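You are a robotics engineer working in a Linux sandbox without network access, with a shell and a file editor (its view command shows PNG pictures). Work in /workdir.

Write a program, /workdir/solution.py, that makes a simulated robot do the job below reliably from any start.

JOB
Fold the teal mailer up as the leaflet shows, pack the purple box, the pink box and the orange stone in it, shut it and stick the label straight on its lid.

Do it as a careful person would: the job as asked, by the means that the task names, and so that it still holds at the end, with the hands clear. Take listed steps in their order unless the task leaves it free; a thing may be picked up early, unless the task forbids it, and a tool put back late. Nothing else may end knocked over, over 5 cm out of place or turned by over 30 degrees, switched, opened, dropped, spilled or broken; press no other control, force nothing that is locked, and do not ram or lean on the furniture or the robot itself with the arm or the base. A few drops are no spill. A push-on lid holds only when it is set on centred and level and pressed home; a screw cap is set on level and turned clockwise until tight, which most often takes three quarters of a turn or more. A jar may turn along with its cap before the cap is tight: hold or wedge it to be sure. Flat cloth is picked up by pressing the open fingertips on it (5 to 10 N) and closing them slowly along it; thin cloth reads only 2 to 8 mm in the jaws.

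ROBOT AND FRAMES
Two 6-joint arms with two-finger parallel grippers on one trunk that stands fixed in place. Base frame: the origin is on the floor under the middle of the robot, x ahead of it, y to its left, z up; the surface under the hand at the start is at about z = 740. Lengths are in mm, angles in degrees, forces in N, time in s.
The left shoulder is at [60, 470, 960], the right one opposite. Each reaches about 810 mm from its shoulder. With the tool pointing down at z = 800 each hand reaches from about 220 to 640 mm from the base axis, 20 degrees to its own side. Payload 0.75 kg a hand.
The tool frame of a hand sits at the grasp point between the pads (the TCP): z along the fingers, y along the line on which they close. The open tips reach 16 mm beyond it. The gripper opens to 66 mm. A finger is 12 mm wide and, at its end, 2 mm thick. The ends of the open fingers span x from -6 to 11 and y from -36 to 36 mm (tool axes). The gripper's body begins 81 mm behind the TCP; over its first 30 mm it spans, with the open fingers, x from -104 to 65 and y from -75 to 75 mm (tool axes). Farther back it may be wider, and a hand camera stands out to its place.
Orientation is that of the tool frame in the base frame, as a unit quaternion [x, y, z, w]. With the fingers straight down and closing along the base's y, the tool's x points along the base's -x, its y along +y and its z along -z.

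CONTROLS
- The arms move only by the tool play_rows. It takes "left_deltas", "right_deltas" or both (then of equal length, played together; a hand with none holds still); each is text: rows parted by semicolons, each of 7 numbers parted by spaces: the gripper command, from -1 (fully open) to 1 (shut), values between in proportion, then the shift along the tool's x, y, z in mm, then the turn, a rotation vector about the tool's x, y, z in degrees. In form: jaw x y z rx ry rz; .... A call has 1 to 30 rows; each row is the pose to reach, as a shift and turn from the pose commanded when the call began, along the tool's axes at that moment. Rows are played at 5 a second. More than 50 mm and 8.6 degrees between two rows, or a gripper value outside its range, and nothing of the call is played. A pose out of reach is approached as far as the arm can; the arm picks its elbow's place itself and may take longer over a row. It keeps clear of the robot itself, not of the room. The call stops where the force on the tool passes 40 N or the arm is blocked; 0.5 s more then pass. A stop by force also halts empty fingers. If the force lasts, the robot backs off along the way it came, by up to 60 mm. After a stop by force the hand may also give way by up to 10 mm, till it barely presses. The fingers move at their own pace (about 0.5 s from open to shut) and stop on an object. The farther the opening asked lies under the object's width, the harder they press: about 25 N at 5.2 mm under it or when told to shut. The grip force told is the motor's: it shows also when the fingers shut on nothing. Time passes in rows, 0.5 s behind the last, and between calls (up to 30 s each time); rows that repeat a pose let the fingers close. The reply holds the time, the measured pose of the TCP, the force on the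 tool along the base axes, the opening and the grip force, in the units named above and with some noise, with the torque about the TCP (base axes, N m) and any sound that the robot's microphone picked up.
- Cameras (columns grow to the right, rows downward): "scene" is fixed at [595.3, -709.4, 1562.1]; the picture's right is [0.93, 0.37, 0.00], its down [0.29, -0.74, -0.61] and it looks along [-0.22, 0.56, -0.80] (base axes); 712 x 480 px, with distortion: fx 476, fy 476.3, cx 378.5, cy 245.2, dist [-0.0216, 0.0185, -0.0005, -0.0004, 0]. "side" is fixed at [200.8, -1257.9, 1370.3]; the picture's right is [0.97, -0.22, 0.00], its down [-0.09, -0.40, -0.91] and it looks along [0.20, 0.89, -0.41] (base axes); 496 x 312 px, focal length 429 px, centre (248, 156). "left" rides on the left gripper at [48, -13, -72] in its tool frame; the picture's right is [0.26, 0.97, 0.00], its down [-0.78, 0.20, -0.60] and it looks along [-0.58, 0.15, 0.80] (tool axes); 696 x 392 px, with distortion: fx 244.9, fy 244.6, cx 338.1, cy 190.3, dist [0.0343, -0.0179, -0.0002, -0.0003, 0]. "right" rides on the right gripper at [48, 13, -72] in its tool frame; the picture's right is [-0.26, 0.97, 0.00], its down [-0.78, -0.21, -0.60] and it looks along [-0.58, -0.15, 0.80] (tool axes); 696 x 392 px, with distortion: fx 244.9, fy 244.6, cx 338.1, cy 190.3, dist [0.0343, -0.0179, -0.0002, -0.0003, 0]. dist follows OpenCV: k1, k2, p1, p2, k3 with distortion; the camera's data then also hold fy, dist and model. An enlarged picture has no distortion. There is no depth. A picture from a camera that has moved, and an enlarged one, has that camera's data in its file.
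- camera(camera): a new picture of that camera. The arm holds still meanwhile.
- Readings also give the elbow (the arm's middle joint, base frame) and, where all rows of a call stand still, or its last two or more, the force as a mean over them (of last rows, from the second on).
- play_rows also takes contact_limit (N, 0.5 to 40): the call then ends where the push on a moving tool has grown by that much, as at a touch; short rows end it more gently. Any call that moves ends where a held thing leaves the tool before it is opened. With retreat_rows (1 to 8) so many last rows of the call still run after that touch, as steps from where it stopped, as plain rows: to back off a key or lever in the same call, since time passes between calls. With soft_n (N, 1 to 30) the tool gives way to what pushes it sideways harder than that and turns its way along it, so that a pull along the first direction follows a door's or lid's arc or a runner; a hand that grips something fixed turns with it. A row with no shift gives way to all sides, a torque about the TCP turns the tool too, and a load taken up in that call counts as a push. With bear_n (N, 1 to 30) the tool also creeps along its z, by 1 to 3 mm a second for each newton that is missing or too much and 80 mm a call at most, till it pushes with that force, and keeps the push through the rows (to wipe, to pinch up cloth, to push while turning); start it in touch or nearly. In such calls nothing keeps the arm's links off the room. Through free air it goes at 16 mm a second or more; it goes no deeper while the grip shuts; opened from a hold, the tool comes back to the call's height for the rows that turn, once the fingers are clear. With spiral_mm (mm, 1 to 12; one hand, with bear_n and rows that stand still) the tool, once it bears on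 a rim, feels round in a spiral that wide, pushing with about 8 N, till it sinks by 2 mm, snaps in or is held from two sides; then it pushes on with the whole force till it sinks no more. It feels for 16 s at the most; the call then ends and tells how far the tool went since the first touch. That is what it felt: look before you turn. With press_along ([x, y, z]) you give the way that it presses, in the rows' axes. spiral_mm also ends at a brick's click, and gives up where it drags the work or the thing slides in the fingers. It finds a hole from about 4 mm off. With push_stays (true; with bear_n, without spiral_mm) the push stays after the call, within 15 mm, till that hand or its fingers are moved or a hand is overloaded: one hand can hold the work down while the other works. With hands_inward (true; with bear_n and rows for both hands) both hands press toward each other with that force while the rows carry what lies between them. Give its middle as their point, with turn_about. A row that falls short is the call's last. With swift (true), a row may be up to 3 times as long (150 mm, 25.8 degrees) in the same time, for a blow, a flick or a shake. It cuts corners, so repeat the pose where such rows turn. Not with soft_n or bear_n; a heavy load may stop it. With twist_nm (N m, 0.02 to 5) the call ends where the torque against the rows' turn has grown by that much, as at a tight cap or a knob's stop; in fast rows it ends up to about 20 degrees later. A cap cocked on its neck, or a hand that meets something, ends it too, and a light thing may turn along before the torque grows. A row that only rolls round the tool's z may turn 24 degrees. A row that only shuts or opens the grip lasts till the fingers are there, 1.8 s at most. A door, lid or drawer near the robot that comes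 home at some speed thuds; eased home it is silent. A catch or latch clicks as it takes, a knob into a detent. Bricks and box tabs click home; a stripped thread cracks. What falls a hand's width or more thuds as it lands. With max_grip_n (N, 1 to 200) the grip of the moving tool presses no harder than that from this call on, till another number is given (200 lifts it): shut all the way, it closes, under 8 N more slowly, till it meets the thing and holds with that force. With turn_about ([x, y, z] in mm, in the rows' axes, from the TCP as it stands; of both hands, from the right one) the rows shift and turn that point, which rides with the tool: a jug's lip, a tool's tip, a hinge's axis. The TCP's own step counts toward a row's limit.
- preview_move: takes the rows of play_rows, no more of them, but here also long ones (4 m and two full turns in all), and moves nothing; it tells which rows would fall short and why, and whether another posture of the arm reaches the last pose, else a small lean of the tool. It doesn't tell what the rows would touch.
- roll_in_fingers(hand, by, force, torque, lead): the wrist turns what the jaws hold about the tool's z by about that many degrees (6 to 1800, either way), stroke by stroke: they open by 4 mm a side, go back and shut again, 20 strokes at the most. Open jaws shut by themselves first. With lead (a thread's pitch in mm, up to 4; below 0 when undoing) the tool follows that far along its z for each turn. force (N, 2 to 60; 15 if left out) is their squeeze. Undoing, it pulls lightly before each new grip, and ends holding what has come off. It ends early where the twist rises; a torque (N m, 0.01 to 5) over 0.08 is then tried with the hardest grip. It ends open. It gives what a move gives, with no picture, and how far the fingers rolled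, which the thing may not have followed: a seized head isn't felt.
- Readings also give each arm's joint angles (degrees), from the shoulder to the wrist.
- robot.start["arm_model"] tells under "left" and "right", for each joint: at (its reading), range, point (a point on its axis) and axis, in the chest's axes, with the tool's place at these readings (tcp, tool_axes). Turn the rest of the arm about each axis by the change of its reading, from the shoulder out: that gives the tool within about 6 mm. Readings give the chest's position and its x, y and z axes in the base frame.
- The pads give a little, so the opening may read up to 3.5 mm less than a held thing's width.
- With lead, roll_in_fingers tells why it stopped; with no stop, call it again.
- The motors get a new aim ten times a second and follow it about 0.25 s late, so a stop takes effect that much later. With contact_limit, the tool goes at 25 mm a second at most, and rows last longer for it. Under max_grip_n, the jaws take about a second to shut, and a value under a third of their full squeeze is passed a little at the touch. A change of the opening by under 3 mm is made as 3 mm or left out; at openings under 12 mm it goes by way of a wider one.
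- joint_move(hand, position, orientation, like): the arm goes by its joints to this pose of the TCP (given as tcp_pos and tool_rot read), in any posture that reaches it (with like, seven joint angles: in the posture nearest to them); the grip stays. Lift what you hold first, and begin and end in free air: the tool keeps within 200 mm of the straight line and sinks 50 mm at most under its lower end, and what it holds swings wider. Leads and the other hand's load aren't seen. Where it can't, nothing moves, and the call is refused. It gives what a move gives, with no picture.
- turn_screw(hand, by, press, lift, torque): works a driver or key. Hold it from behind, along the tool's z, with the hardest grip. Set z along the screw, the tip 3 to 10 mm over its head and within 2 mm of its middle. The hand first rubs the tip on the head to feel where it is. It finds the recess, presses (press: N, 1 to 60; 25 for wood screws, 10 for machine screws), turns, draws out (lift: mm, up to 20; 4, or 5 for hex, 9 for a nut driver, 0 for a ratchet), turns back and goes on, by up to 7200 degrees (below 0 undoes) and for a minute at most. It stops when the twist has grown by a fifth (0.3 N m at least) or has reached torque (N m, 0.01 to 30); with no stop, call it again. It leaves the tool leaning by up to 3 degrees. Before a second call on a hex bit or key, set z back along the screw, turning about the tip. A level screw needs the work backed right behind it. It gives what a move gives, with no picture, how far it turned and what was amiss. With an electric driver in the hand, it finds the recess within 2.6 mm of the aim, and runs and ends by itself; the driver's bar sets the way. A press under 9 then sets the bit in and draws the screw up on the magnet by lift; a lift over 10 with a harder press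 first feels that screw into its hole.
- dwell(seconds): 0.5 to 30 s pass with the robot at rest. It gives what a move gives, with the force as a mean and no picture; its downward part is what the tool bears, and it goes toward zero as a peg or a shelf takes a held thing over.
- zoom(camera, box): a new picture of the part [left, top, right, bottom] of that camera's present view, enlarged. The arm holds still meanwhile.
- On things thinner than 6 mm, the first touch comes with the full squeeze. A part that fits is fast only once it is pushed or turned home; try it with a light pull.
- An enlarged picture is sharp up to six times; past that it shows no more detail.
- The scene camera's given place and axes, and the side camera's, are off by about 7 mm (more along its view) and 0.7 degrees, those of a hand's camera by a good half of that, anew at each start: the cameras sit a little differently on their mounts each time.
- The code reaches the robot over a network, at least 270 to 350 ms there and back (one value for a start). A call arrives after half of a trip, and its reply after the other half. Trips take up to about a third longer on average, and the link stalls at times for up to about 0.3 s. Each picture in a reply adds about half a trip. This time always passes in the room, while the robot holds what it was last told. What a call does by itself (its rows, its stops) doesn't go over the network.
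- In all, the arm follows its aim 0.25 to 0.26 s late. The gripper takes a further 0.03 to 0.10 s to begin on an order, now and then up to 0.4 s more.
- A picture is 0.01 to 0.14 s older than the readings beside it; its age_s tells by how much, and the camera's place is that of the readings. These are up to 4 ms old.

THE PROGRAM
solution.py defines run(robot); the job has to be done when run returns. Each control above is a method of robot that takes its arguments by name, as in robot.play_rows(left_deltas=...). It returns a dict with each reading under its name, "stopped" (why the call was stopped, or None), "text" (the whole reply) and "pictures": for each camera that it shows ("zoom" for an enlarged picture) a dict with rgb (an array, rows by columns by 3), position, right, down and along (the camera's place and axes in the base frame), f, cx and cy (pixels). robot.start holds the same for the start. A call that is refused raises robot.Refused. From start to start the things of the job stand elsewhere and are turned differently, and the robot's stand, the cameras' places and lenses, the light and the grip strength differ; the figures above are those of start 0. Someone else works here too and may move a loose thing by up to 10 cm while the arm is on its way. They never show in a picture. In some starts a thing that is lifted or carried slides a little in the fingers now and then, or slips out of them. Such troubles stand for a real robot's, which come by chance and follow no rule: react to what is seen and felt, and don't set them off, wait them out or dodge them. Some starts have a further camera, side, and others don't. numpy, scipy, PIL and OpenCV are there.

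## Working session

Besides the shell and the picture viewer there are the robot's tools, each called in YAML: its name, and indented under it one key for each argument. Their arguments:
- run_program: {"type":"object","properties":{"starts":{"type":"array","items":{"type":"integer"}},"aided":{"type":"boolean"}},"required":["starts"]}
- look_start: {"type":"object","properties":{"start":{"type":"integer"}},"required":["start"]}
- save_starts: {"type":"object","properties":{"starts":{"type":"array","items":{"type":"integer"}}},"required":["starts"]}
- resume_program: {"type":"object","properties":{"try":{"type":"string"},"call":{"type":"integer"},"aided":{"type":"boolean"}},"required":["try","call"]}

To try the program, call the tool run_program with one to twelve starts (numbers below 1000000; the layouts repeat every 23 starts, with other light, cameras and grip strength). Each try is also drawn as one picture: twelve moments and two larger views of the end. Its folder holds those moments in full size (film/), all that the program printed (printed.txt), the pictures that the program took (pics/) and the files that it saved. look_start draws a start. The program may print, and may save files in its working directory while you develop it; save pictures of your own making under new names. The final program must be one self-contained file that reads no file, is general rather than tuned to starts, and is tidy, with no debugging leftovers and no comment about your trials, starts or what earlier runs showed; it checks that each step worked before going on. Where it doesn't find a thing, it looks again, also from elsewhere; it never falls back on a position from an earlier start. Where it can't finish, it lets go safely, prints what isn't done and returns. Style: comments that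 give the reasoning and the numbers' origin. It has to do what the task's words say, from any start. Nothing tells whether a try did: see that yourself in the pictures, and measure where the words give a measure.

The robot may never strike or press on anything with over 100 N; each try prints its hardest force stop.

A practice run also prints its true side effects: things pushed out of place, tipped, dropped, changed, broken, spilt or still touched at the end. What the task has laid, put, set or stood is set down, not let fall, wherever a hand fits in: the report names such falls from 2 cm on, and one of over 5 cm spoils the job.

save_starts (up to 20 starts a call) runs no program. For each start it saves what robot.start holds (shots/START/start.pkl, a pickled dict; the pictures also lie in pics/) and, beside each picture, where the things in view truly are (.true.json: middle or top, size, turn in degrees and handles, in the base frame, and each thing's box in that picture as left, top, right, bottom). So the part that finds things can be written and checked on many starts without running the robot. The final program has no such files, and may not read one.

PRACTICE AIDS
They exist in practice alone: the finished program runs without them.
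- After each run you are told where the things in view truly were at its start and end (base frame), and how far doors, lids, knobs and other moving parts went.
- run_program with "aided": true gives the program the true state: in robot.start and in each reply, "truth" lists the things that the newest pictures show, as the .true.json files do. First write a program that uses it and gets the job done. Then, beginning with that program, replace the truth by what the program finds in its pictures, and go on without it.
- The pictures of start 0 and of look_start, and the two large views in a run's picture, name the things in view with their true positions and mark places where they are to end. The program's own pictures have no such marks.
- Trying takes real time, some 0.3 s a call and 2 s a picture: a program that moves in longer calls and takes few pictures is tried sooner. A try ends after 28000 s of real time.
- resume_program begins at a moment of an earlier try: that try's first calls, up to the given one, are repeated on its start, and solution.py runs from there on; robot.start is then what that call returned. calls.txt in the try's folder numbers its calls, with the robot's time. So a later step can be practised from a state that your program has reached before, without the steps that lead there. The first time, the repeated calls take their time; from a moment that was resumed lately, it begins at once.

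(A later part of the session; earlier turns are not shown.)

run_program:
  starts: [71,72,73,74,75,76,77,78]
  aided: true

```text
start 71: the program ran to its end; ended at 1274 s after 452 calls; force stops 1, the hardest at 43 N; side effects: none; picture: runs/138_start71/film.png
truly, at the start (base frame, mm): teal mailer middle [399.0, 59.0, 741.0], turned -20.0 degrees; purple box middle [297.0, 378.0, 748.0], turned 162.0 degrees; teal mailer inside top [400.0, 63.0, 743.0], turned -20.0 degrees; pink box middle [260.0, -95.0, 748.0], turned 17.0 degrees; orange stone middle [294.0, -320.0, 749.0], turned 62.0 degrees; label middle [442.0, -296.0, 815.0], turned -88.0 degrees; label feeder middle [479.0, -294.0, 777.0], turned -88.0 degrees; teal mailer left outer wall middle [284.0, 102.0, 741.0], turned to -0.0 degrees (shut 90.0, open 0.0); teal mailer left wall top middle [253.0, 113.0, 741.0], turned to 0.0 degrees (shut 90.0, open 0.0); teal mailer left front ear middle [265.0, 23.0, 741.0], turned to -0.0 degrees (shut 90.0, open 0.0); teal mailer left inner wall middle [224.0, 124.0, 741.0], turned to 0.0 degrees (shut 90.0, open 0.0); teal mailer left back ear middle [320.0, 174.0, 741.0], turned to 0.0 degrees (shut 90.0, open 0.0); teal mailer front wall middle [371.0, -17.0, 741.0], turned to -0.0 degrees (shut 90.0, open 0.0); teal mailer right front ear middle [477.0, -55.0, 741.0], turned to -0.0 degrees (shut 90.0, open 0.0); teal mailer back wall middle [427.0, 136.0, 741.0], turned to -0.0 degrees (shut 90.0, open 0.0); teal mailer left lid wing middle [358.0, 247.0, 741.0], turned to 0.0 degrees (shut 90.0, open 0.0)
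truly, at the end (base frame, mm): teal mailer middle [373.0, -6.0, 741.0], turned -91.0 degrees; purple box middle [374.0, 19.0, 751.0], turned -90.0 degrees; teal mailer inside top [377.0, -6.0, 743.0], turned -91.0 degrees; pink box middle [266.0, -440.0, 748.0], turned -2.0 degrees; orange stone middle [294.0, -320.0, 749.0], turned 62.0 degrees; label middle [442.0, -296.0, 815.0], turned -88.0 degrees; teal mailer tuck flap middle [427.0, -6.0, 927.0], turned to 0.1 degrees (shut 90.0, open 0.0); teal mailer left lid wing middle [427.0, 97.0, 851.0], turned to 1.3 degrees (shut 90.0, open 0.0); teal mailer lid middle [426.0, -6.0, 850.0], turned to 0.3 degrees (shut 90.0, open 0.0); teal mailer left wall top middle [374.0, 84.0, 800.0], turned to 89.8 degrees (shut 90.0, open 0.0); teal mailer left front ear middle [344.0, 85.0, 769.0], turned to 89.4 degrees (shut 90.0, open 0.0); teal mailer left inner wall middle [374.0, 81.0, 771.0], turned to 89.5 degrees (shut 90.0, open 0.0); teal mailer left outer wall middle [374.0, 88.0, 771.0], turned to 89.5 degrees (shut 90.0, open 0.0); teal mailer front wall middle [320.0, -5.0, 770.0], turned to 89.3 degrees (shut 90.0, open 0.0); teal mailer left back ear middle [404.0, 84.0, 769.0], turned to 89.4 degrees (shut 90.0, open 0.0); teal mailer back wall middle [426.0, -6.0, 771.0], turned to 89.3 degrees (shut 90.0, open 0.0)
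truly, parts that move: teal mailer left outer wall turns from 90 (shut) to 0 (open) degrees: -0 at the start, -0 to 90.4 on the way, 89.5 at the end; teal mailer left wall top turns from 90 (shut) to 0 (open) degrees: 0 at the start, -0.2 to 98.9 on the way, 89.8 at the end; teal mailer left front ear turns from 90 (shut) to 0 (open) degrees: -0 at the start, -0.5 to 172 on the way, 89.4 at the end; teal mailer left inner wall turns from 90 (shut) to 0 (open) degrees: 0 at the start, 0 to 109.4 on the way, 89.5 at the end; teal mailer left back ear turns from 90 (shut) to 0 (open) degrees: 0 at the start, 0 to 172 on the way, 89.4 at the end; teal mailer front wall turns from 90 (shut) to 0 (open) degrees: -0 at the start, -0 to 134.3 on the way, 89.3 at the end; teal mailer right front ear turns from 90 (shut) to 0 (open) degrees: -0 at the start, -0.5 to 164.9 on the way, 89.4 at the end; teal mailer back wall turns from 90 (shut) to 0 (open) degrees: -0 at the start, -0.1 to 92.6 on the way, 89.3 at the end
While folding up a first ear: the left arm stopped short: stopped in row 1 (left hand): the force on the tool passed its limit at 43 N (the readings are from after the stop); the commanded pose is now the measured one.
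While packing the purple box: the left arm stopped short: stopped in row 30 (left hand): the held thing left the tool; the commanded pose is now the measured one.
While packing the purple box: the hands have no room at the purple box.
While packing the purple box: the hands have no room at the purple box.
While packing the purple box: the hands have no room at the purple box.
While packing the purple box: the hands have no room at the purple box.
While packing the purple box: the hands have no room at the purple box.
While packing the purple box: the hands have no room at the purple box.

start 72: the program ran to its end; ended at 1583 s after 551 calls; force stops 0; side effects: none; picture: runs/138_start72/film.png
truly, at the start (base frame, mm): teal mailer middle [376.0, 26.0, 741.0], turned -98.0 degrees; purple box middle [508.0, 326.0, 748.0], turned 2.0 degrees; teal mailer inside top [380.0, 25.0, 743.0], turned -98.0 degrees; pink box middle [448.0, -295.0, 748.0], turned 95.0 degrees; orange stone middle [545.0, -173.0, 749.0], turned -21.0 degrees; label middle [529.0, -357.0, 815.0], turned -110.0 degrees; teal mailer left front ear middle [312.0, 148.0, 741.0], turned to -0.0 degrees (shut 90.0, open 0.0); teal mailer left outer wall middle [393.0, 147.0, 741.0], turned to -0.0 degrees (shut 90.0, open 0.0); teal mailer front wall middle [296.0, 37.0, 741.0], turned to -0.0 degrees (shut 90.0, open 0.0); teal mailer left wall top middle [397.0, 179.0, 741.0], turned to 0.0 degrees (shut 90.0, open 0.0); teal mailer left inner wall middle [402.0, 211.0, 741.0], turned to 0.0 degrees (shut 90.0, open 0.0); teal mailer left back ear middle [471.0, 126.0, 741.0], turned to 0.0 degrees (shut 90.0, open 0.0); teal mailer back wall middle [457.0, 14.0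, 741.0], turned to -0.0 degrees (shut 90.0, open 0.0); teal mailer right front ear middle [281.0, -75.0, 741.0], turned to -0.0 degrees (shut 90.0, open 0.0); teal mailer right outer wall middle [359.0, -96.0, 741.0], turned to -0.0 degrees (shut 90.0, open 0.0); teal mailer left lid wing middle [551.0, 106.0, 741.0], turned to 0.0 degrees (shut 90.0, open 0.0)
truly, at the end (base frame, mm): teal mailer middle [384.0, 9.0, 741.0], turned -92.0 degrees; purple box middle [393.0, 3.0, 751.0], turned -92.0 degrees; teal mailer inside top [388.0, 8.0, 743.0], turned -92.0 degrees; pink box middle [389.0, -27.0, 767.0], turned 178.0 degrees; orange stone middle [394.0, 39.0, 768.0], turned -92.0 degrees; label middle [384.0, -11.0, 799.0], turned -92.0 degrees; label feeder middle [564.0, -370.0, 777.0], turned -110.0 degrees; teal mailer left wall top middle [388.0, 99.0, 800.0], turned to 87.6 degrees (shut 90.0, open 0.0); teal mailer right wall top middle [381.0, -82.0, 800.0], turned to 87.3 degrees (shut 90.0, open 0.0); teal mailer left front ear middle [358.0, 100.0, 769.0], turned to 89.4 degrees (shut 90.0, open 0.0); teal mailer left outer wall middle [388.0, 102.0, 771.0], turned to 89.5 degrees (shut 90.0, open 0.0); teal mailer left inner wall middle [387.0, 95.0, 771.0], turned to 91.7 degrees (shut 90.0, open 0.0); teal mailer left lid wing middle [388.0, 91.0, 776.0], turned to 89.8 degrees (shut 90.0, open 0.0); teal mailer right front ear middle [352.0, -80.0, 769.0], turned to 89.4 degrees (shut 90.0, open 0.0); teal mailer right outer wall middle [381.0, -85.0, 771.0], turned to 89.5 degrees (shut 90.0, open 0.0); teal mailer left back ear middle [416.0, 98.0, 769.0], turned to 89.5 degrees (shut 90.0, open 0.0)
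truly, parts that move: teal mailer left front ear turns from 90 (shut) to 0 (open) degrees: -0 at the start, -0 to 172 on the way, 89.4 at the end; teal mailer left outer wall turns from 90 (shut) to 0 (open) degrees: -0 at the start, -0 to 90.4 on the way, 89.5 at the end; teal mailer front wall turns from 90 (shut) to 0 (open) degrees: -0 at the start, -0 to 128.2 on the way, 89.3 at the end; teal mailer left wall top turns from 90 (shut) to 0 (open) degrees: 0 at the start, -0.2 to 98.9 on the way, 87.6 at the end; teal mailer left inner wall turns from 90 (shut) to 0 (open) degrees: 0 at the start, -0.1 to 102.1 on the way, 91.7 at the end; teal mailer left back ear turns from 90 (shut) to 0 (open) degrees: 0 at the start, 0 to 165.8 on the way, 89.5 at the end; teal mailer back wall turns from 90 (shut) to 0 (open) degrees: -0 at the start, -0.1 to 92.6 on the way, 91.1 at the end; teal mailer right front ear turns from 90 (shut) to 0 (open) degrees: -0 at the start, -0 to 167.8 on the way, 89.4 at the end

start 73: the program ran to its end; ended at 1226 s after 380 calls; force stops 0; side effects: none; picture: runs/138_start73/film.png
truly, at the start (base frame, mm): teal mailer middle [301.0, -17.0, 741.0], turned -107.0 degrees; purple box middle [244.0, 231.0, 748.0], turned 1.0 degrees; teal mailer inside top [305.0, -19.0, 743.0], turned -107.0 degrees; pink box middle [230.0, -417.0, 748.0], turned 86.0 degrees; orange stone middle [429.0, -262.0, 749.0], turned 146.0 degrees; label middle [331.0, -420.0, 815.0], turned -68.0 degrees; teal mailer front wall middle [224.0, 6.0, 741.0], turned to -0.0 degrees (shut 90.0, open 0.0); teal mailer back wall middle [380.0, -41.0, 741.0], turned to -0.0 degrees (shut 90.0, open 0.0); teal mailer right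 outer wall middle [266.0, -135.0, 741.0], turned to -0.0 degrees (shut 90.0, open 0.0); teal mailer right front ear middle [192.0, -102.0, 741.0], turned to -0.0 degrees (shut 90.0, open 0.0); teal mailer left outer wall middle [337.0, 100.0, 741.0], turned to -0.0 degrees (shut 90.0, open 0.0); teal mailer left front ear middle [258.0, 114.0, 741.0], turned to -0.0 degrees (shut 90.0, open 0.0); teal mailer right back ear middle [345.0, -149.0, 741.0], turned to 0.0 degrees (shut 90.0, open 0.0); teal mailer right wall top middle [256.0, -165.0, 741.0], turned to 0.0 degrees (shut 90.0, open 0.0); teal mailer left back ear middle [411.0, 67.0, 741.0], turned to 0.0 degrees (shut 90.0, open 0.0); teal mailer left wall top middle [347.0, 131.0, 741.0], turned to 0.0 degrees (shut 90.0, open 0.0)
truly, at the end (base frame, mm): teal mailer middle [404.0, 59.0, 741.0], turned -103.0 degrees; purple box middle [630.0, 283.0, 748.0], turned -180.0 degrees; teal mailer inside top [408.0, 58.0, 743.0], turned -103.0 degrees; pink box middle [281.0, -287.0, 748.0], turned 179.0 degrees; orange stone middle [408.0, -536.0, 749.0], turned 91.0 degrees; label middle [331.0, -420.0, 815.0], turned -68.0 degrees; teal mailer right lid wing middle [447.0, -57.0, 850.0], turned to 1.3 degrees (shut 90.0, open 0.0); teal mailer right wall top middle [383.0, -28.0, 801.0], turned to 69.5 degrees (shut 90.0, open 0.0); teal mailer right front ear middle [350.0, -20.0, 772.0], turned to 89.8 degrees (shut 90.0, open 0.0); teal mailer right outer wall middle [383.0, -31.0, 771.0], turned to 90.3 degrees (shut 90.0, open 0.0); teal mailer right inner wall middle [384.0, -24.0, 773.0], turned to 109.4 degrees (shut 90.0, open 0.0); teal mailer left front ear middle [392.0, 155.0, 772.0],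 turned to 88.9 degrees (shut 90.0, open 0.0); teal mailer front wall middle [349.0, 73.0, 770.0], turned to 81.7 degrees (shut 90.0, open 0.0); teal mailer right back ear middle [416.0, -36.0, 772.0], turned to 89.8 degrees (shut 90.0, open 0.0); teal mailer tuck flap middle [484.0, 40.0, 924.0], turned to 0.2 degrees (shut 90.0, open 0.0); teal mailer left inner wall middle [445.0, 230.0, 785.0], turned to 1.1 degrees (shut 90.0, open 0.0)
truly, parts that move: teal mailer front wall turns from 90 (shut) to 0 (open) degrees: -0 at the start, -0.7 to 129.9 on the way, 81.7 at the end; teal mailer back wall turns from 90 (shut) to 0 (open) degrees: -0 at the start, -10 to 92.6 on the way, 81.5 at the end; teal mailer right outer wall turns from 90 (shut) to 0 (open) degrees: -0 at the start, -0 to 90.4 on the way, 90.3 at the end; teal mailer right front ear turns from 90 (shut) to 0 (open) degrees: -0 at the start, -0 to 167.2 on the way, 89.8 at the end; teal mailer left outer wall turns from 90 (shut) to 0 (open) degrees: -0 at the start, -0 to 75.8 on the way, 27 at the end; teal mailer left front ear turns from 90 (shut) to 0 (open) degrees: -0 at the start, -0 to 172 on the way, 88.9 at the end; teal mailer right back ear turns from 90 (shut) to 0 (open) degrees: 0 at the start, 0 to 172 on the way, 89.8 at the end; teal mailer right wall top turns from 90 (shut) to 0 (open) degrees: 0 at the start, 0 to 98.9 on the way, 69.5 at the end
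While raising the walls and rolling the sides: the right side has not closed over the ears.
While raising the walls and rolling the sides: the hands have no room to raise the walls.
While raising the walls and rolling the sides: the hands have no room to raise the walls.
While raising the walls and rolling the sides: the hands have no room to raise the walls.
While raising the walls and rolling the sides: the hands have no room to raise the walls.
While raising the walls and rolling the sides: the hands have no room to raise the walls.
While raising the walls and rolling the sides: the hands have no room to raise the walls.
While raising the walls and rolling the sides: the hands have no room to raise the walls.

start 74: the program ran to its end; ended at 450 s after 157 calls; force stops 0; side effects: none; picture: runs/138_start74/film.png
truly, at the start (base frame, mm): teal mailer middle [394.0, -1.0, 741.0], turned 12.0 degrees; purple box middle [337.0, 313.0, 748.0], turned 18.0 degrees; teal mailer inside top [393.0, 3.0, 743.0], turned 12.0 degrees; pink box middle [319.0, -443.0, 748.0], turned 2.0 degrees; orange stone middle [356.0, -308.0, 749.0], turned -178.0 degrees; label middle [438.0, -372.0, 815.0], turned -74.0 degrees; label feeder middle [473.0, -362.0, 777.0], turned -74.0 degrees; teal mailer back wall middle [376.0, 79.0, 741.0], turned to -0.0 degrees (shut 90.0, open 0.0); teal mailer left back ear middle [266.0, 53.0, 741.0], turned to 0.0 degrees (shut 90.0, open 0.0); teal mailer lid middle [359.0, 157.0, 741.0], turned to -0.0 degrees (shut 90.0, open 0.0); teal mailer left outer wall middle [274.0, -27.0, 741.0], turned to -0.0 degrees (shut 90.0, open 0.0); teal mailer left lid wing middle [258.0, 135.0, 741.0], turned to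 0.0 degrees (shut 90.0, open 0.0); teal mailer left wall top middle [242.0, -34.0, 741.0], turned to -0.0 degrees (shut 90.0, open 0.0); teal mailer right back ear middle [486.0, 102.0, 741.0], turned to 0.0 degrees (shut 90.0, open 0.0); teal mailer front wall middle [411.0, -80.0, 741.0], turned to -0.0 degrees (shut 90.0, open 0.0); teal mailer right lid wing middle [459.0, 179.0, 741.0], turned to 0.0 degrees (shut 90.0, open 0.0)
truly, at the end (base frame, mm): teal mailer middle [399.0, -3.0, 741.0], turned 16.0 degrees; purple box middle [337.0, 313.0, 748.0], turned 18.0 degrees; teal mailer inside top [398.0, 1.0, 743.0], turned 16.0 degrees; pink box middle [319.0, -443.0, 748.0], turned 2.0 degrees; orange stone middle [356.0, -308.0, 749.0], turned -178.0 degrees; label middle [438.0, -372.0, 815.0], turned -74.0 degrees; teal mailer tuck flap middle [335.0, 226.0, 742.0], turned to -0.0 degrees (shut 90.0, open 0.0); teal mailer lid middle [355.0, 153.0, 742.0], turned to 0.0 degrees (shut 90.0, open 0.0); teal mailer right lid wing middle [454.0, 181.0, 742.0], turned to 0.1 degrees (shut 90.0, open 0.0); teal mailer left lid wing middle [256.0, 125.0, 742.0], turned to 0.0 degrees (shut 90.0, open 0.0); teal mailer back wall middle [377.0, 76.0, 741.0], turned to -0.0 degrees (shut 90.0, open 0.0); teal mailer right back ear middle [464.0, 99.0, 764.0], turned to 89.7 degrees (shut 90.0, open 0.0); label feeder middle [473.0, -362.0, 777.0], turned -74.0 degrees; teal mailer left back ear middle [268.0, 44.0, 742.0], turned to 0.0 degrees (shut 90.0, open 0.0); teal mailer right outer wall middle [517.0, 30.0, 742.0], turned to 0.0 degrees (shut 90.0, open 0.0); teal mailer left outer wall middle [281.0, -36.0, 742.0], turned to 0.0 degrees (shut 90.0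, open 0.0)
truly, parts that move: teal mailer back wall turns from 90 (shut) to 0 (open) degrees: -0 at the start, -0 to -0 on the way, -0 at the end; teal mailer left back ear turns from 90 (shut) to 0 (open) degrees: 0 at the start, 0 to 0 on the way, 0 at the end; teal mailer lid turns from 90 (shut) to 0 (open) degrees: -0 at the start, -0 to -0 on the way, 0 at the end; teal mailer left outer wall turns from 90 (shut) to 0 (open) degrees: -0 at the start, -0 to -0 on the way, 0 at the end; teal mailer left lid wing turns from 90 (shut) to 0 (open) degrees: 0 at the start, 0 to 0 on the way, 0 at the end; teal mailer left wall top turns from 90 (shut) to 0 (open) degrees: -0 at the start, -0 to -0 on the way, -0 at the end; teal mailer right back ear turns from 90 (shut) to 0 (open) degrees: 0 at the start, 0 to 172 on the way, 89.7 at the end; teal mailer front wall turns from 90 (shut) to 0 (open) degrees: -0 at the start, -0 to -0 on the way, 0 at the end
While folding the back ear L: there is no room to put the purple box aside.
While folding the back ear L: there is no room to put the purple box aside.
While folding the back ear L: there is no room to put the purple box aside.
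While folding the back ear L: there is no room to put the purple box aside.
While folding the back ear L: there is no room to put the purple box aside.
While folding the back ear L: there is no room to put the purple box aside.
While folding the back ear L: there is no room to put the purple box aside.
While folding the back ear L: there is no room to put the purple box aside.

start 75: the program ran to its end; ended at 1726 s after 615 calls; force stops 0; side effects: none; picture: runs/138_start75/film.png
truly, at the start (base frame, mm): teal mailer middle [424.0, 191.0, 741.0], turned -52.0 degrees; purple box middle [380.0, 442.0, 748.0], turned -11.0 degrees; teal mailer inside top [427.0, 193.0, 743.0], turned -52.0 degrees; pink box middle [350.0, -108.0, 748.0], turned -104.0 degrees; orange stone middle [436.0, -104.0, 749.0], turned -16.0 degrees; label middle [427.0, -298.0, 815.0], turned -99.0 degrees; teal mailer left back ear middle [417.0, 329.0, 741.0], turned to 0.0 degrees (shut 90.0, open 0.0); teal mailer left lid wing middle [487.0, 372.0, 741.0], turned to 0.0 degrees (shut 90.0, open 0.0); teal mailer left outer wall middle [348.0, 287.0, 741.0], turned to -0.0 degrees (shut 90.0, open 0.0); teal mailer left wall top middle [328.0, 312.0, 741.0], turned to 0.0 degrees (shut 90.0, open 0.0); teal mailer left inner wall middle [308.0, 337.0, 741.0], turned to 0.0 degrees (shut 90.0, open 0.0); teal mailer back wall middle [488.0, 242.0, 741.0], turned to -0.0 degrees (shut 90.0, open 0.0); teal mailer lid middle [550.0, 291.0, 741.0], turned to -0.0 degrees (shut 90.0, open 0.0); teal mailer right front ear middle [431.0, 53.0, 741.0], turned to -0.0 degrees (shut 90.0, open 0.0); teal mailer left front ear middle [291.0, 230.0, 741.0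], turned to -0.0 degrees (shut 90.0, open 0.0); label feeder middle [463.0, -304.0, 777.0], turned -99.0 degrees
truly, at the end (base frame, mm): teal mailer middle [377.0, 2.0, 741.0], turned -89.0 degrees; purple box middle [388.0, -3.0, 751.0], turned -90.0 degrees; teal mailer inside top [381.0, 2.0, 743.0], turned -89.0 degrees; pink box middle [385.0, -33.0, 767.0], turned -179.0 degrees; orange stone middle [385.0, 28.0, 768.0], turned -89.0 degrees; label middle [376.0, -20.0, 799.0], turned -89.0 degrees; label feeder middle [463.0, -304.0, 777.0], turned -99.0 degrees; teal mailer left wall top middle [375.0, 92.0, 799.0], turned to 92.1 degrees (shut 90.0, open 0.0); teal mailer right wall top middle [378.0, -89.0, 800.0], turned to 86.7 degrees (shut 90.0, open 0.0); teal mailer left front ear middle [346.0, 91.0, 769.0], turned to 89.4 degrees (shut 90.0, open 0.0); teal mailer left outer wall middle [375.0, 95.0, 771.0], turned to 89.5 degrees (shut 90.0, open 0.0); teal mailer right front ear middle [349.0, -89.0, 769.0], turned to 89.4 degrees (shut 90.0, open 0.0); teal mailer right outer wall middle [378.0, -92.0, 771.0], turned to 89.5 degrees (shut 90.0, open 0.0); teal mailer left inner wall middle [375.0, 88.0, 771.0], turned to 87.2 degrees (shut 90.0, open 0.0); teal mailer left lid wing middle [377.0, 83.0, 776.0], turned to 91.2 degrees (shut 90.0, open 0.0); teal mailer right inner wall middle [378.0, -85.0, 771.0], turned to 92.6 degrees (shut 90.0, open 0.0)
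truly, parts that move: teal mailer left back ear turns from 90 (shut) to 0 (open) degrees: 0 at the start, 0 to 169.9 on the way, 89.5 at the end; teal mailer left lid wing turns from 90 (shut) to 0 (open) degrees: 0 at the start, 0 to 172 on the way, 91.2 at the end; teal mailer left outer wall turns from 90 (shut) to 0 (open) degrees: -0 at the start, -0 to 90.4 on the way, 89.5 at the end; teal mailer left wall top turns from 90 (shut) to 0 (open) degrees: 0 at the start, 0 to 99 on the way, 92.1 at the end; teal mailer left inner wall turns from 90 (shut) to 0 (open) degrees: 0 at the start, 0 to 105.7 on the way, 87.2 at the end; teal mailer back wall turns from 90 (shut) to 0 (open) degrees: -0 at the start, -0.2 to 92.6 on the way, 91.1 at the end; teal mailer lid turns from 90 (shut) to 0 (open) degrees: -0 at the start, -2.6 to 91.5 on the way, 91.5 at the end; teal mailer right front ear turns from 90 (shut) to 0 (open) degrees: -0 at the start, -4.4 to 168.8 on the way, 89.4 at the end
While folding the front: the front has not stayed up.

start 76: the program ran to its end; ended at 1143 s after 360 calls; force stops 0; side effects: none; picture: runs/138_start76/film.png
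truly, at the start (base frame, mm): teal mailer middle [303.0, 18.0, 741.0], turned -108.0 degrees; purple box middle [400.0, 328.0, 748.0], turned -10.0 degrees; teal mailer inside top [307.0, 16.0, 743.0], turned -108.0 degrees; pink box middle [293.0, -352.0, 748.0], turned -120.0 degrees; orange stone middle [288.0, -235.0, 749.0], turned 48.0 degrees; label middle [408.0, -267.0, 815.0], turned -109.0 degrees; label feeder middle [443.0, -280.0, 777.0], turned -109.0 degrees; mailer leaflet middle [653.0, -261.0, 873.0], turned -92.0 degrees; teal mailer left outer wall middle [341.0, 134.0, 741.0], turned to -0.0 degrees (shut 90.0, open 0.0); teal mailer left wall top middle [351.0, 165.0, 741.0], turned to 0.0 degrees (shut 90.0, open 0.0); teal mailer left back ear middle [414.0, 100.0, 741.0], turned to 0.0 degrees (shut 90.0, open 0.0); teal mailer right lid wing middle [425.0, -130.0, 741.0], turned to 0.0 degrees (shut 90.0, open 0.0); teal mailer left front ear middle [262.0, 150.0, 741.0], turned to -0.0 degrees (shut 90.0, open 0.0); teal mailer left inner wall middle [361.0, 195.0, 741.0], turned to 0.0 degrees (shut 90.0, open 0.0); teal mailer back wall middle [381.0, -8.0, 741.0], turned to -0.0 degrees (shut 90.0, open 0.0); teal mailer front wall middle [226.0, 43.0, 741.0], turned to -0.0 degrees (shut 90.0, open 0.0)
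truly, at the end (base frame, mm): teal mailer middle [373.0, 93.0, 741.0], turned -89.0 degrees; purple box middle [622.0, 365.0, 748.0], turned 0.0 degrees; teal mailer inside top [377.0, 93.0, 743.0], turned -89.0 degrees; pink box middle [293.0, -352.0, 748.0], turned -120.0 degrees; orange stone middle [420.0, -431.0, 749.0], turned 89.0 degrees; label middle [408.0, -267.0, 815.0], turned -109.0 degrees; teal mailer right wall top middle [375.0, 3.0, 801.0], turned to 70.3 degrees (shut 90.0, open 0.0); teal mailer right lid wing middle [444.0, -10.0, 850.0], turned to 1.1 degrees (shut 90.0, open 0.0); teal mailer left front ear middle [339.0, 182.0, 772.0], turned to 89.5 degrees (shut 90.0, open 0.0); teal mailer right front ear middle [341.0, 2.0, 772.0], turned to 89.8 degrees (shut 90.0, open 0.0); teal mailer left inner wall middle [371.0, 266.0, 790.0], turned to 1.1 degrees (shut 90.0, open 0.0); teal mailer right inner wall middle [375.0, 6.0, 773.0], turned to 108.6 degrees (shut 90.0, open 0.0); teal mailer right outer wall middle [375.0, -1.0, 771.0], turned to 90.3 degrees (shut 90.0, open 0.0); teal mailer left wall top middle [371.0, 239.0, 773.0], turned to 1.0 degrees (shut 90.0, open 0.0); teal mailer left lid wing middle [441.0, 197.0, 850.0], turned to 1.1 degrees (shut 90.0, open 0.0); teal mailer left outer wall middle [372.0, 211.0, 756.0], turned to 30.4 degrees (shut 90.0, open 0.0)
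truly, parts that move: teal mailer left outer wall turns from 90 (shut) to 0 (open) degrees: -0 at the start, -0 to 75.7 on the way, 30.4 at the end; teal mailer left wall top turns from 90 (shut) to 0 (open) degrees: 0 at the start, 0 to 7.7 on the way, 1 at the end; teal mailer left back ear turns from 90 (shut) to 0 (open) degrees: 0 at the start, 0 to 169.2 on the way, 87.7 at the end; teal mailer right lid wing turns from 90 (shut) to 0 (open) degrees: 0 at the start, 0 to 2.7 on the way, 1.1 at the end; teal mailer left front ear turns from 90 (shut) to 0 (open) degrees: -0 at the start, -0.7 to 171.7 on the way, 89.5 at the end; teal mailer left inner wall turns from 90 (shut) to 0 (open) degrees: 0 at the start, 0 to 6.8 on the way, 1.1 at the end; teal mailer back wall turns from 90 (shut) to 0 (open) degrees: -0 at the start, -8.7 to 92.6 on the way, 81.5 at the end; teal mailer front wall turns from 90 (shut) to 0 (open) degrees: -0 at the start, -0.7 to 134.4 on the way, 81.8 at the end
While raising the walls and rolling the sides: the right side has not closed over the ears.
While raising the walls and rolling the sides: the hands have no room to raise the walls.
While raising the walls and rolling the sides: the hands have no room to raise the walls.
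While raising the walls and rolling the sides: the hands have no room to raise the walls.
While raising the walls and rolling the sides: the hands have no room to raise the walls.
While raising the walls and rolling the sides: the hands have no room to raise the walls.
While raising the walls and rolling the sides: the hands have no room to raise the walls.
While raising the walls and rolling the sides: the hands have no room to raise the walls.

start 77: the program ran to its end; ended at 1622 s after 570 calls; force stops 0; side effects: none; picture: runs/138_start77/film.png
truly, at the start (base frame, mm): teal mailer middle [323.0, 133.0, 741.0], turned -91.0 degrees; purple box middle [458.0, 416.0, 748.0], turned 160.0 degrees; teal mailer inside top [327.0, 133.0, 743.0], turned -91.0 degrees; pink box middle [297.0, -286.0, 748.0], turned -3.0 degrees; orange stone middle [535.0, -92.0, 749.0], turned 90.0 degrees; label middle [421.0, -211.0, 815.0], turned -90.0 degrees; teal mailer right inner wall middle [320.0, -53.0, 741.0], turned to 0.0 degrees (shut 90.0, open 0.0); teal mailer right wall top middle [321.0, -22.0, 741.0], turned to 0.0 degrees (shut 90.0, open 0.0); teal mailer right outer wall middle [321.0, 11.0, 741.0], turned to -0.0 degrees (shut 90.0, open 0.0); label feeder middle [458.0, -211.0, 777.0], turned -90.0 degrees; teal mailer right back ear middle [402.0, 19.0, 741.0], turned to 0.0 degrees (shut 90.0, open 0.0); teal mailer left outer wall middle [325.0, 256.0, 741.0], turned to -0.0 degrees (shut 90.0, open 0.0); teal mailer right front ear middle [241.0, 22.0, 741.0], turned to -0.0 degrees (shut 90.0, open 0.0); teal mailer left back ear middle [405.0, 245.0, 741.0], turned to 0.0 degrees (shut 90.0, open 0.0); teal mailer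 left wall top middle [326.0, 288.0, 741.0], turned to 0.0 degrees (shut 90.0, open 0.0); teal mailer left inner wall middle [326.0, 320.0, 741.0], turned to 0.0 degrees (shut 90.0, open 0.0)
truly, at the end (base frame, mm): teal mailer middle [355.0, 33.0, 741.0], turned -90.0 degrees; purple box middle [363.0, 26.0, 751.0], turned 90.0 degrees; teal mailer inside top [359.0, 33.0, 743.0], turned -90.0 degrees; orange stone middle [357.0, 61.0, 768.0], turned 90.0 degrees; label middle [352.0, 11.0, 799.0], turned -91.0 degrees; label feeder middle [458.0, -212.0, 777.0], turned -90.0 degrees; teal mailer left wall top middle [354.0, 123.0, 799.0], turned to 94.4 degrees (shut 90.0, open 0.0); teal mailer left front ear middle [325.0, 123.0, 769.0], turned to 89.5 degrees (shut 90.0, open 0.0); teal mailer left outer wall middle [354.0, 126.0, 771.0], turned to 89.5 degrees (shut 90.0, open 0.0); teal mailer left lid wing middle [355.0, 115.0, 776.0], turned to 88.9 degrees (shut 90.0, open 0.0); teal mailer left inner wall middle [354.0, 119.0, 771.0], turned to 84.9 degrees (shut 90.0, open 0.0); teal mailer left back ear middle [383.0, 123.0, 769.0], turned to 89.5 degrees (shut 90.0, open 0.0); teal mailer right wall top middle [355.0, -58.0, 800.0], turned to 87.7 degrees (shut 90.0, open 0.0); teal mailer right outer wall middle [355.0, -61.0, 771.0], turned to 89.5 degrees (shut 90.0, open 0.0); teal mailer right inner wall middle [355.0, -54.0, 771.0], turned to 91.6 degrees (shut 90.0, open 0.0); teal mailer right lid wing middle [356.0, -49.0, 776.0], turned to 90.1 degrees (shut 90.0, open 0.0)
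truly, parts that move: teal mailer right inner wall turns from 90 (shut) to 0 (open) degrees: 0 at the start, 0 to 110.3 on the way, 91.6 at the end; teal mailer right wall top turns from 90 (shut) to 0 (open) degrees: 0 at the start, 0 to 96.6 on the way, 87.7 at the end; teal mailer right outer wall turns from 90 (shut) to 0 (open) degrees: -0 at the start, -2 to 90.4 on the way, 89.5 at the end; teal mailer right back ear turns from 90 (shut) to 0 (open) degrees: 0 at the start, 0 to 165.7 on the way, 89.5 at the end; teal mailer left outer wall turns from 90 (shut) to 0 (open) degrees: -0 at the start, -0.2 to 90.4 on the way, 89.5 at the end; teal mailer right front ear turns from 90 (shut) to 0 (open) degrees: -0 at the start, -0.1 to 166.6 on the way, 89.4 at the end; teal mailer left back ear turns from 90 (shut) to 0 (open) degrees: 0 at the start, 0 to 172 on the way, 89.5 at the end; teal mailer left wall top turns from 90 (shut) to 0 (open) degrees: 0 at the start, -1.8 to 98.7 on the way, 94.4 at the end

start 78: the program ran to its end; ended at 1198 s after 365 calls; force stops 0; side effects: none; picture: runs/138_start78/film.png
truly, at the start (base frame, mm): teal mailer middle [437.0, 146.0, 741.0], turned 69.0 degrees; purple box middle [372.0, 387.0, 748.0], turned 77.0 degrees; teal mailer inside top [434.0, 148.0, 743.0], turned 69.0 degrees; pink box middle [305.0, -273.0, 748.0], turned -58.0 degrees; orange stone middle [419.0, -168.0, 749.0], turned -131.0 degrees; label middle [422.0, -352.0, 815.0], turned -85.0 degrees; teal mailer back wall middle [361.0, 175.0, 741.0], turned to -0.0 degrees (shut 90.0, open 0.0); teal mailer left back ear middle [322.0, 69.0, 741.0], turned to 0.0 degrees (shut 90.0, open 0.0); teal mailer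 left lid wing middle [249.0, 107.0, 741.0], turned to 0.0 degrees (shut 90.0, open 0.0); teal mailer lid middle [286.0, 203.0, 741.0], turned to -0.0 degrees (shut 90.0, open 0.0); teal mailer left outer wall middle [394.0, 32.0, 741.0], turned to -0.0 degrees (shut 90.0, open 0.0); teal mailer left wall top middle [382.0, 1.0, 741.0], turned to 0.0 degrees (shut 90.0, open 0.0); teal mailer tuck flap middle [215.0, 230.0, 741.0], turned to -0.0 degrees (shut 90.0, open 0.0); teal mailer left inner wall middle [371.0, -28.0, 741.0], turned to 0.0 degrees (shut 90.0, open 0.0); teal mailer right back ear middle [402.0, 280.0, 741.0], turned to 0.0 degrees (shut 90.0, open 0.0); teal mailer right lid wing middle [322.0, 300.0, 741.0], turned to 0.0 degrees (shut 90.0, open 0.0)
truly, at the end (base frame, mm): teal mailer middle [378.0, 58.0, 741.0], turned -101.0 degrees; purple box middle [671.0, 405.0, 748.0], turned -180.0 degrees; teal mailer inside top [381.0, 57.0, 743.0], turned -101.0 degrees; pink box middle [305.0, -273.0, 748.0], turned -58.0 degrees; orange stone middle [291.0, -414.0, 749.0], turned -1.0 degrees; label middle [422.0, -352.0, 815.0], turned -85.0 degrees; teal mailer right lid wing middle [424.0, -56.0, 850.0], turned to 0.6 degrees (shut 90.0, open 0.0); teal mailer right wall top middle [360.0, -30.0, 801.0], turned to 72.5 degrees (shut 90.0, open 0.0); teal mailer right front ear middle [327.0, -23.0, 772.0], turned to 89.5 degrees (shut 90.0, open 0.0); teal mailer left front ear middle [362.0, 154.0, 772.0], turned to 87.7 degrees (shut 90.0, open 0.0); teal mailer right outer wall middle [359.0, -33.0, 771.0], turned to 89.8 degrees (shut 90.0, open 0.0); teal mailer right inner wall middle [361.0, -26.0, 773.0], turned to 106.5 degrees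 (shut 90.0, open 0.0); teal mailer right back ear middle [393.0, -37.0, 772.0], turned to 89.9 degrees (shut 90.0, open 0.0); teal mailer tuck flap middle [456.0, 43.0, 925.0], turned to 0.2 degrees (shut 90.0, open 0.0); teal mailer front wall middle [322.0, 69.0, 770.0], turned to 82.0 degrees (shut 90.0, open 0.0); teal mailer left inner wall middle [412.0, 230.0, 786.0], turned to 1.1 degrees (shut 90.0, open 0.0)
truly, parts that move: teal mailer back wall turns from 90 (shut) to 0 (open) degrees: -0 at the start, -0 to 92.6 on the way, 81.5 at the end; teal mailer left back ear turns from 90 (shut) to 0 (open) degrees: 0 at the start, -1.1 to 163.2 on the way, 84.4 at the end; teal mailer left lid wing turns from 90 (shut) to 0 (open) degrees: 0 at the start, 0 to 1.3 on the way, 1.2 at the end; teal mailer lid turns from 90 (shut) to 0 (open) degrees: -0 at the start, -0 to 2 on the way, 0.1 at the end; teal mailer left outer wall turns from 90 (shut) to 0 (open) degrees: -0 at the start, -0 to 76.3 on the way, 27.8 at the end; teal mailer left wall top turns from 90 (shut) to 0 (open) degrees: 0 at the start, 0 to 7.3 on the way, 1 at the end; teal mailer tuck flap turns from 90 (shut) to 0 (open) degrees: -0 at the start, -0 to 0.2 on the way, 0.2 at the end; teal mailer left inner wall turns from 90 (shut) to 0 (open) degrees: 0 at the start, 0 to 6.5 on the way, 1.1 at the end
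While raising the walls and rolling the sides: the right side has not closed over the ears.
While raising the walls and rolling the sides: the hands have no room to raise the walls.
While raising the walls and rolling the sides: the hands have no room to raise the walls.
While raising the walls and rolling the sides: the hands have no room to raise the walls.
While raising the walls and rolling the sides: the hands have no room to raise the walls.
While raising the walls and rolling the sides: the hands have no room to raise the walls.
While raising the walls and rolling the sides: the hands have no room to raise the walls.
While raising the walls and rolling the sides: the hands have no room to raise the walls.
```

```bash
cd /workdir; W=190 ./S
```

```text
== 138_start71 L2
[1 @52]  ! 60 stopped in row 1 (left hand): the force on the tool passed its limit at 43 N (the readings are from after the stop) None 
[1 @52]  TROUBLE 62 the left arm stopped short: stopped in row 1 (left hand): the force on the tool passed its limit at 43 N (the readings are from after the stop) ['make_handle', 'rake', 'g
[12 @364]  ! 377 stopped in row 30 (left hand): the held thing left the tool thud 
[12 @364]  TROUBLE 379 the left arm stopped short: stopped in row 30 (left hand): the held thing left the tool ['pack', 'shift', 'travel', 'play', 'send']
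[12 @364]  TROUBLE 391 the hands have no room at the purple box ['pack', 'put_aside', 'shove']
[12 @364]  TROUBLE 403 the hands have no room at the purple box ['pack', 'put_aside', 'shove']
[12 @364]  TROUBLE 415 the hands have no room at the purple box ['pack', 'put_aside', 'shove']
[12 @364]  TROUBLE 427 the hands have no room at the purple box ['pack', 'put_aside', 'shove']
[12 @364]  TROUBLE 439 the hands have no room at the purple box ['pack', 'put_aside', 'shove']
[12 @364]  TROUBLE 451 the hands have no room at the purple box ['pack', 'put_aside', 'shove']
== 138_start72 L3
[20 @474]    491 stuck [17.9 10.5 62.6] 0.0 0.74 (381,5,-92) tray[0. 1. 1.]0.1 (([19.,  9., 77.]), (-1.9))
[20 @474]    495 stuck [15.6  1.4 62.6] -2.0 0.74 (382,4,-92) tray[-1. -0.  1.]0.1 (([16.,  4., 78.]), (-0.9))
[20 @474]    498 stuck [17.5  3.  62.6] 0.5 0.74 (382,5,-92) tray[ 0. -0.  1.]-0.0 (([19.,  4., 78.]), (1.0))
[21 @505]    548 stuck [21.6  1.1 62.6] 0.0 0.85 (382,5,-92) tray[-4.  2.  1.]-0.1 (([16.,  2., 59.]), (-0.1))
[21 @505]END 22 @548
== 138_start73 L4
[10 @257]  TROUBLE 315 the right side has not closed over the ears ['build_tray', 'roll', 'latch']
[10 @257]  TROUBLE 325 the hands have no room to raise the walls ['build_tray', 'staged']
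[10 @257]  TROUBLE 334 the hands have no room to raise the walls ['build_tray', 'staged']
[10 @257]  TROUBLE 343 the hands have no room to raise the walls ['build_tray', 'staged']
[10 @257]  TROUBLE 352 the hands have no room to raise the walls ['build_tray', 'staged']
[10 @257]  TROUBLE 361 the hands have no room to raise the walls ['build_tray', 'staged']
[10 @257]  TROUBLE 370 the hands have no room to raise the walls ['build_tray', 'staged']
[10 @257]  TROUBLE 379 the hands have no room to raise the walls ['build_tray', 'staged']
== 138_start74 L5
[2 @82]  TROUBLE 85 there is no room to put the purple box aside ['crease', 'staged', 'carry', 'clear', 'put_aside']
[2 @82]  TROUBLE 96 there is no room to put the purple box aside ['crease', 'staged', 'carry', 'clear', 'put_aside']
[2 @82]  TROUBLE 106 there is no room to put the purple box aside ['crease', 'staged', 'carry', 'clear', 'put_aside']
[2 @82]  TROUBLE 116 there is no room to put the purple box aside ['crease', 'staged', 'carry', 'clear', 'put_aside']
[2 @82]  TROUBLE 126 there is no room to put the purple box aside ['crease', 'staged', 'carry', 'clear', 'put_aside']
[2 @82]  TROUBLE 136 there is no room to put the purple box aside ['crease', 'staged', 'carry', 'clear', 'put_aside']
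[2 @82]  TROUBLE 146 there is no room to put the purple box aside ['crease', 'staged', 'carry', 'clear', 'put_aside']
[2 @82]  TROUBLE 156 there is no room to put the purple box aside ['crease', 'staged', 'carry', 'clear', 'put_aside']
== 138_start75 L6
[4 @138]  TROUBLE 173 the front has not stayed up ['crease']
[20 @544]    557 stuck [19.5 -1.  62.6] 0.5 0.68 (377,3,-89) tray[-1. -2.  1.]0.4 (([21., -3., 78.]), (1.4))
[20 @544]    561 stuck [19.   2.5 62.6] 0.0 0.69 (378,3,-89) tray[-1. -3.  1.]0.3 (([20.,  1., 79.]), (0.3))
[21 @569]    612 stuck [18.5  0.5 62.6] -0.5 0.84 (378,0,-89) tray[-2. -1.  1.]0.1 (([20., -2., 59.]), (0.1))
[21 @569]END 22 @612
== 138_start76 L7
[10 @239]  TROUBLE 294 the right side has not closed over the ears ['build_tray', 'roll', 'latch']
[10 @239]  TROUBLE 305 the hands have no room to raise the walls ['build_tray', 'staged']
[10 @239]  TROUBLE 314 the hands have no room to raise the walls ['build_tray', 'staged']
[10 @239]  TROUBLE 323 the hands have no room to raise the walls ['build_tray', 'staged']
[10 @239]  TROUBLE 332 the hands have no room to raise the walls ['build_tray', 'staged']
[10 @239]  TROUBLE 341 the hands have no room to raise the walls ['build_tray', 'staged']
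[10 @239]  TROUBLE 350 the hands have no room to raise the walls ['build_tray', 'staged']
[10 @239]  TROUBLE 359 the hands have no room to raise the walls ['build_tray', 'staged']
== 138_start77 L8
[20 @501]    517 stuck [20.5  1.5 62.6] -1.0 0.69 (356,34,-90) tray[ 1. -2.  2.]0.3 (([22., -0., 79.]), (0.3))
[21 @524]    567 stuck [21.  -0.5 62.6] -1.0 0.82 (356,32,-90) tray[-1. -1.  1.]0.2 (([21., -4., 59.]), (-0.8))
[21 @524]END 22 @567
== 138_start78 L9
[10 @240]  TROUBLE 299 the right side has not closed over the ears ['build_tray', 'roll', 'latch']
[10 @240]  TROUBLE 310 the hands have no room to raise the walls ['build_tray', 'staged']
[10 @240]  TROUBLE 319 the hands have no room to raise the walls ['build_tray', 'staged']
[10 @240]  TROUBLE 328 the hands have no room to raise the walls ['build_tray', 'staged']
[10 @240]  TROUBLE 337 the hands have no room to raise the walls ['build_tray', 'staged']
[10 @240]  TROUBLE 346 the hands have no room to raise the walls ['build_tray', 'staged']
[10 @240]  TROUBLE 355 the hands have no room to raise the walls ['build_tray', 'staged']
[10 @240]  TROUBLE 364 the hands have no room to raise the walls ['build_tray', 'staged']
```

```bash
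cd /workdir && ls && wc -l src/*.py && grep -n "def " src/h_fold.py
```

```text
L
R
S
a.txt
b.txt
build.py
common.py
d
dev
dry.py
dryall.sh
drysum.py
ed.py
fin.py
good_136.py
lay.py
m.png
mont.py
off.py
pics
rooms.pkl
rooms2.pkl
runs
shots
solution.py
src
src_old1
start0
t.py
t1.py
t10.py
t11.py
t12.py
t13.py
t14.py
t15.py
t16.py
t2.py
t3.py
t30.py
t4.py
t40.py
t41.py
t42.py
t43.py
t44.py
t45.py
t5.py
t50.py
t51.py
t52.py
t53.py
t6.py
t7.py
t8.py
t9.py
truths.pkl
x.py
x2.py
   366 src/a_base.py
   388 src/b_see.py
   164 src/b_things.py
    85 src/c_cal.py
   250 src/d_shape.py
   129 src/e_survey.py
   166 src/f_goods.py
   170 src/g_carry.py
   528 src/h_fold.py
   159 src/i_lid.py
   136 src/j_label.py
    87 src/k_job.py
   175 src/z_dev.py
  2803 total
12:def peak_of(name):
16:def rest_after(peak):
21:def rest_of(name):
26:def swung(mailer, name):
31:def all_points(stations):
38:    def __init__(self, mailer, name, along):
48:    def way(self, angle):
51:    def at(self, radius, angle, off=0.0):
56:def edges(mailer, name):
61:def rake_stations(edge, slant, roll, tilt):
62:    def grip(opening, rise):
74:def sweep_stations(edge, peak, R, opening):
79:    def station(angle):
94:def sweep_ways(mailer, name):
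101:def front_ways(mailer, angle=82):
107:def hoisted(mailer, station, spot):
114:def touching(mailer, name, spot, R):
122:def ear_ways(mailer, name):
131:def rising(mailer, tag):
137:def bend_ways(mailer, tag):
143:    def station(shape, lean, roll):
157:def brace_ways(mailer, tag):
177:def rock_stations(mailer, tag, slant, roll):
183:def rock_ways(mailer, tag):
189:def roll_stations(mailer, tag, slant, lean, roll):
196:    def inner_tip(total, lean, depth=0):
205:    def station(pad, R, opening):
208:    def to_side(pad, R, spare):
227:def roll_ways(mailer, tag):
232:def rolled(mailer, tag):
236:def seat_ways(mailer, tag):
246:    def rake_ways(self, mailer, name):
252:    def rake(self, side, name, stations):
279:    def press_ways(self, side, mailer):
289:    def hoist_under(self, side, stations, holder):
299:    def sweep(self, side, name, stations):
311:    def push_round(self, side, name, stations, start):
319:    def plan_crease(self, mailer, name, side):
321:        def hoisting(holds):
335:    def crease(self, name):
369:    def make_handle(self):
386:    def plan_bend(self, mailer, side):
391:    def plan_roll(self, mailer, side, others):
395:    def plan_wall(self, mailer, side, ways, others):
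398:    def plan_tray(self, mailer, holder):
412:    def take_both(self, side, work, pinch):
422:    def bend_back(self):
440:    def brace(self, side, work, pinch):
462:    def on_wall(self, side, ways):
466:    def latch(self, side, stations):
480:    def roll(self, side):
499:    def hold_wall(self, side):
506:    def locked_sides(self):
509:    def build_tray(self):
```

```bash
cd /workdir && ls -d tries/* 2>/dev/null | tail -5; ls | grep -E "^13[0-9]" | head; find . -maxdepth 2 -name "138_*" | head -20
```

```text
./runs/138_start78
./runs/138_start77
./runs/138_start75
./runs/138_start71
./runs/138_start72
./runs/138_start73
./runs/138_start76
./runs/138_start74
```

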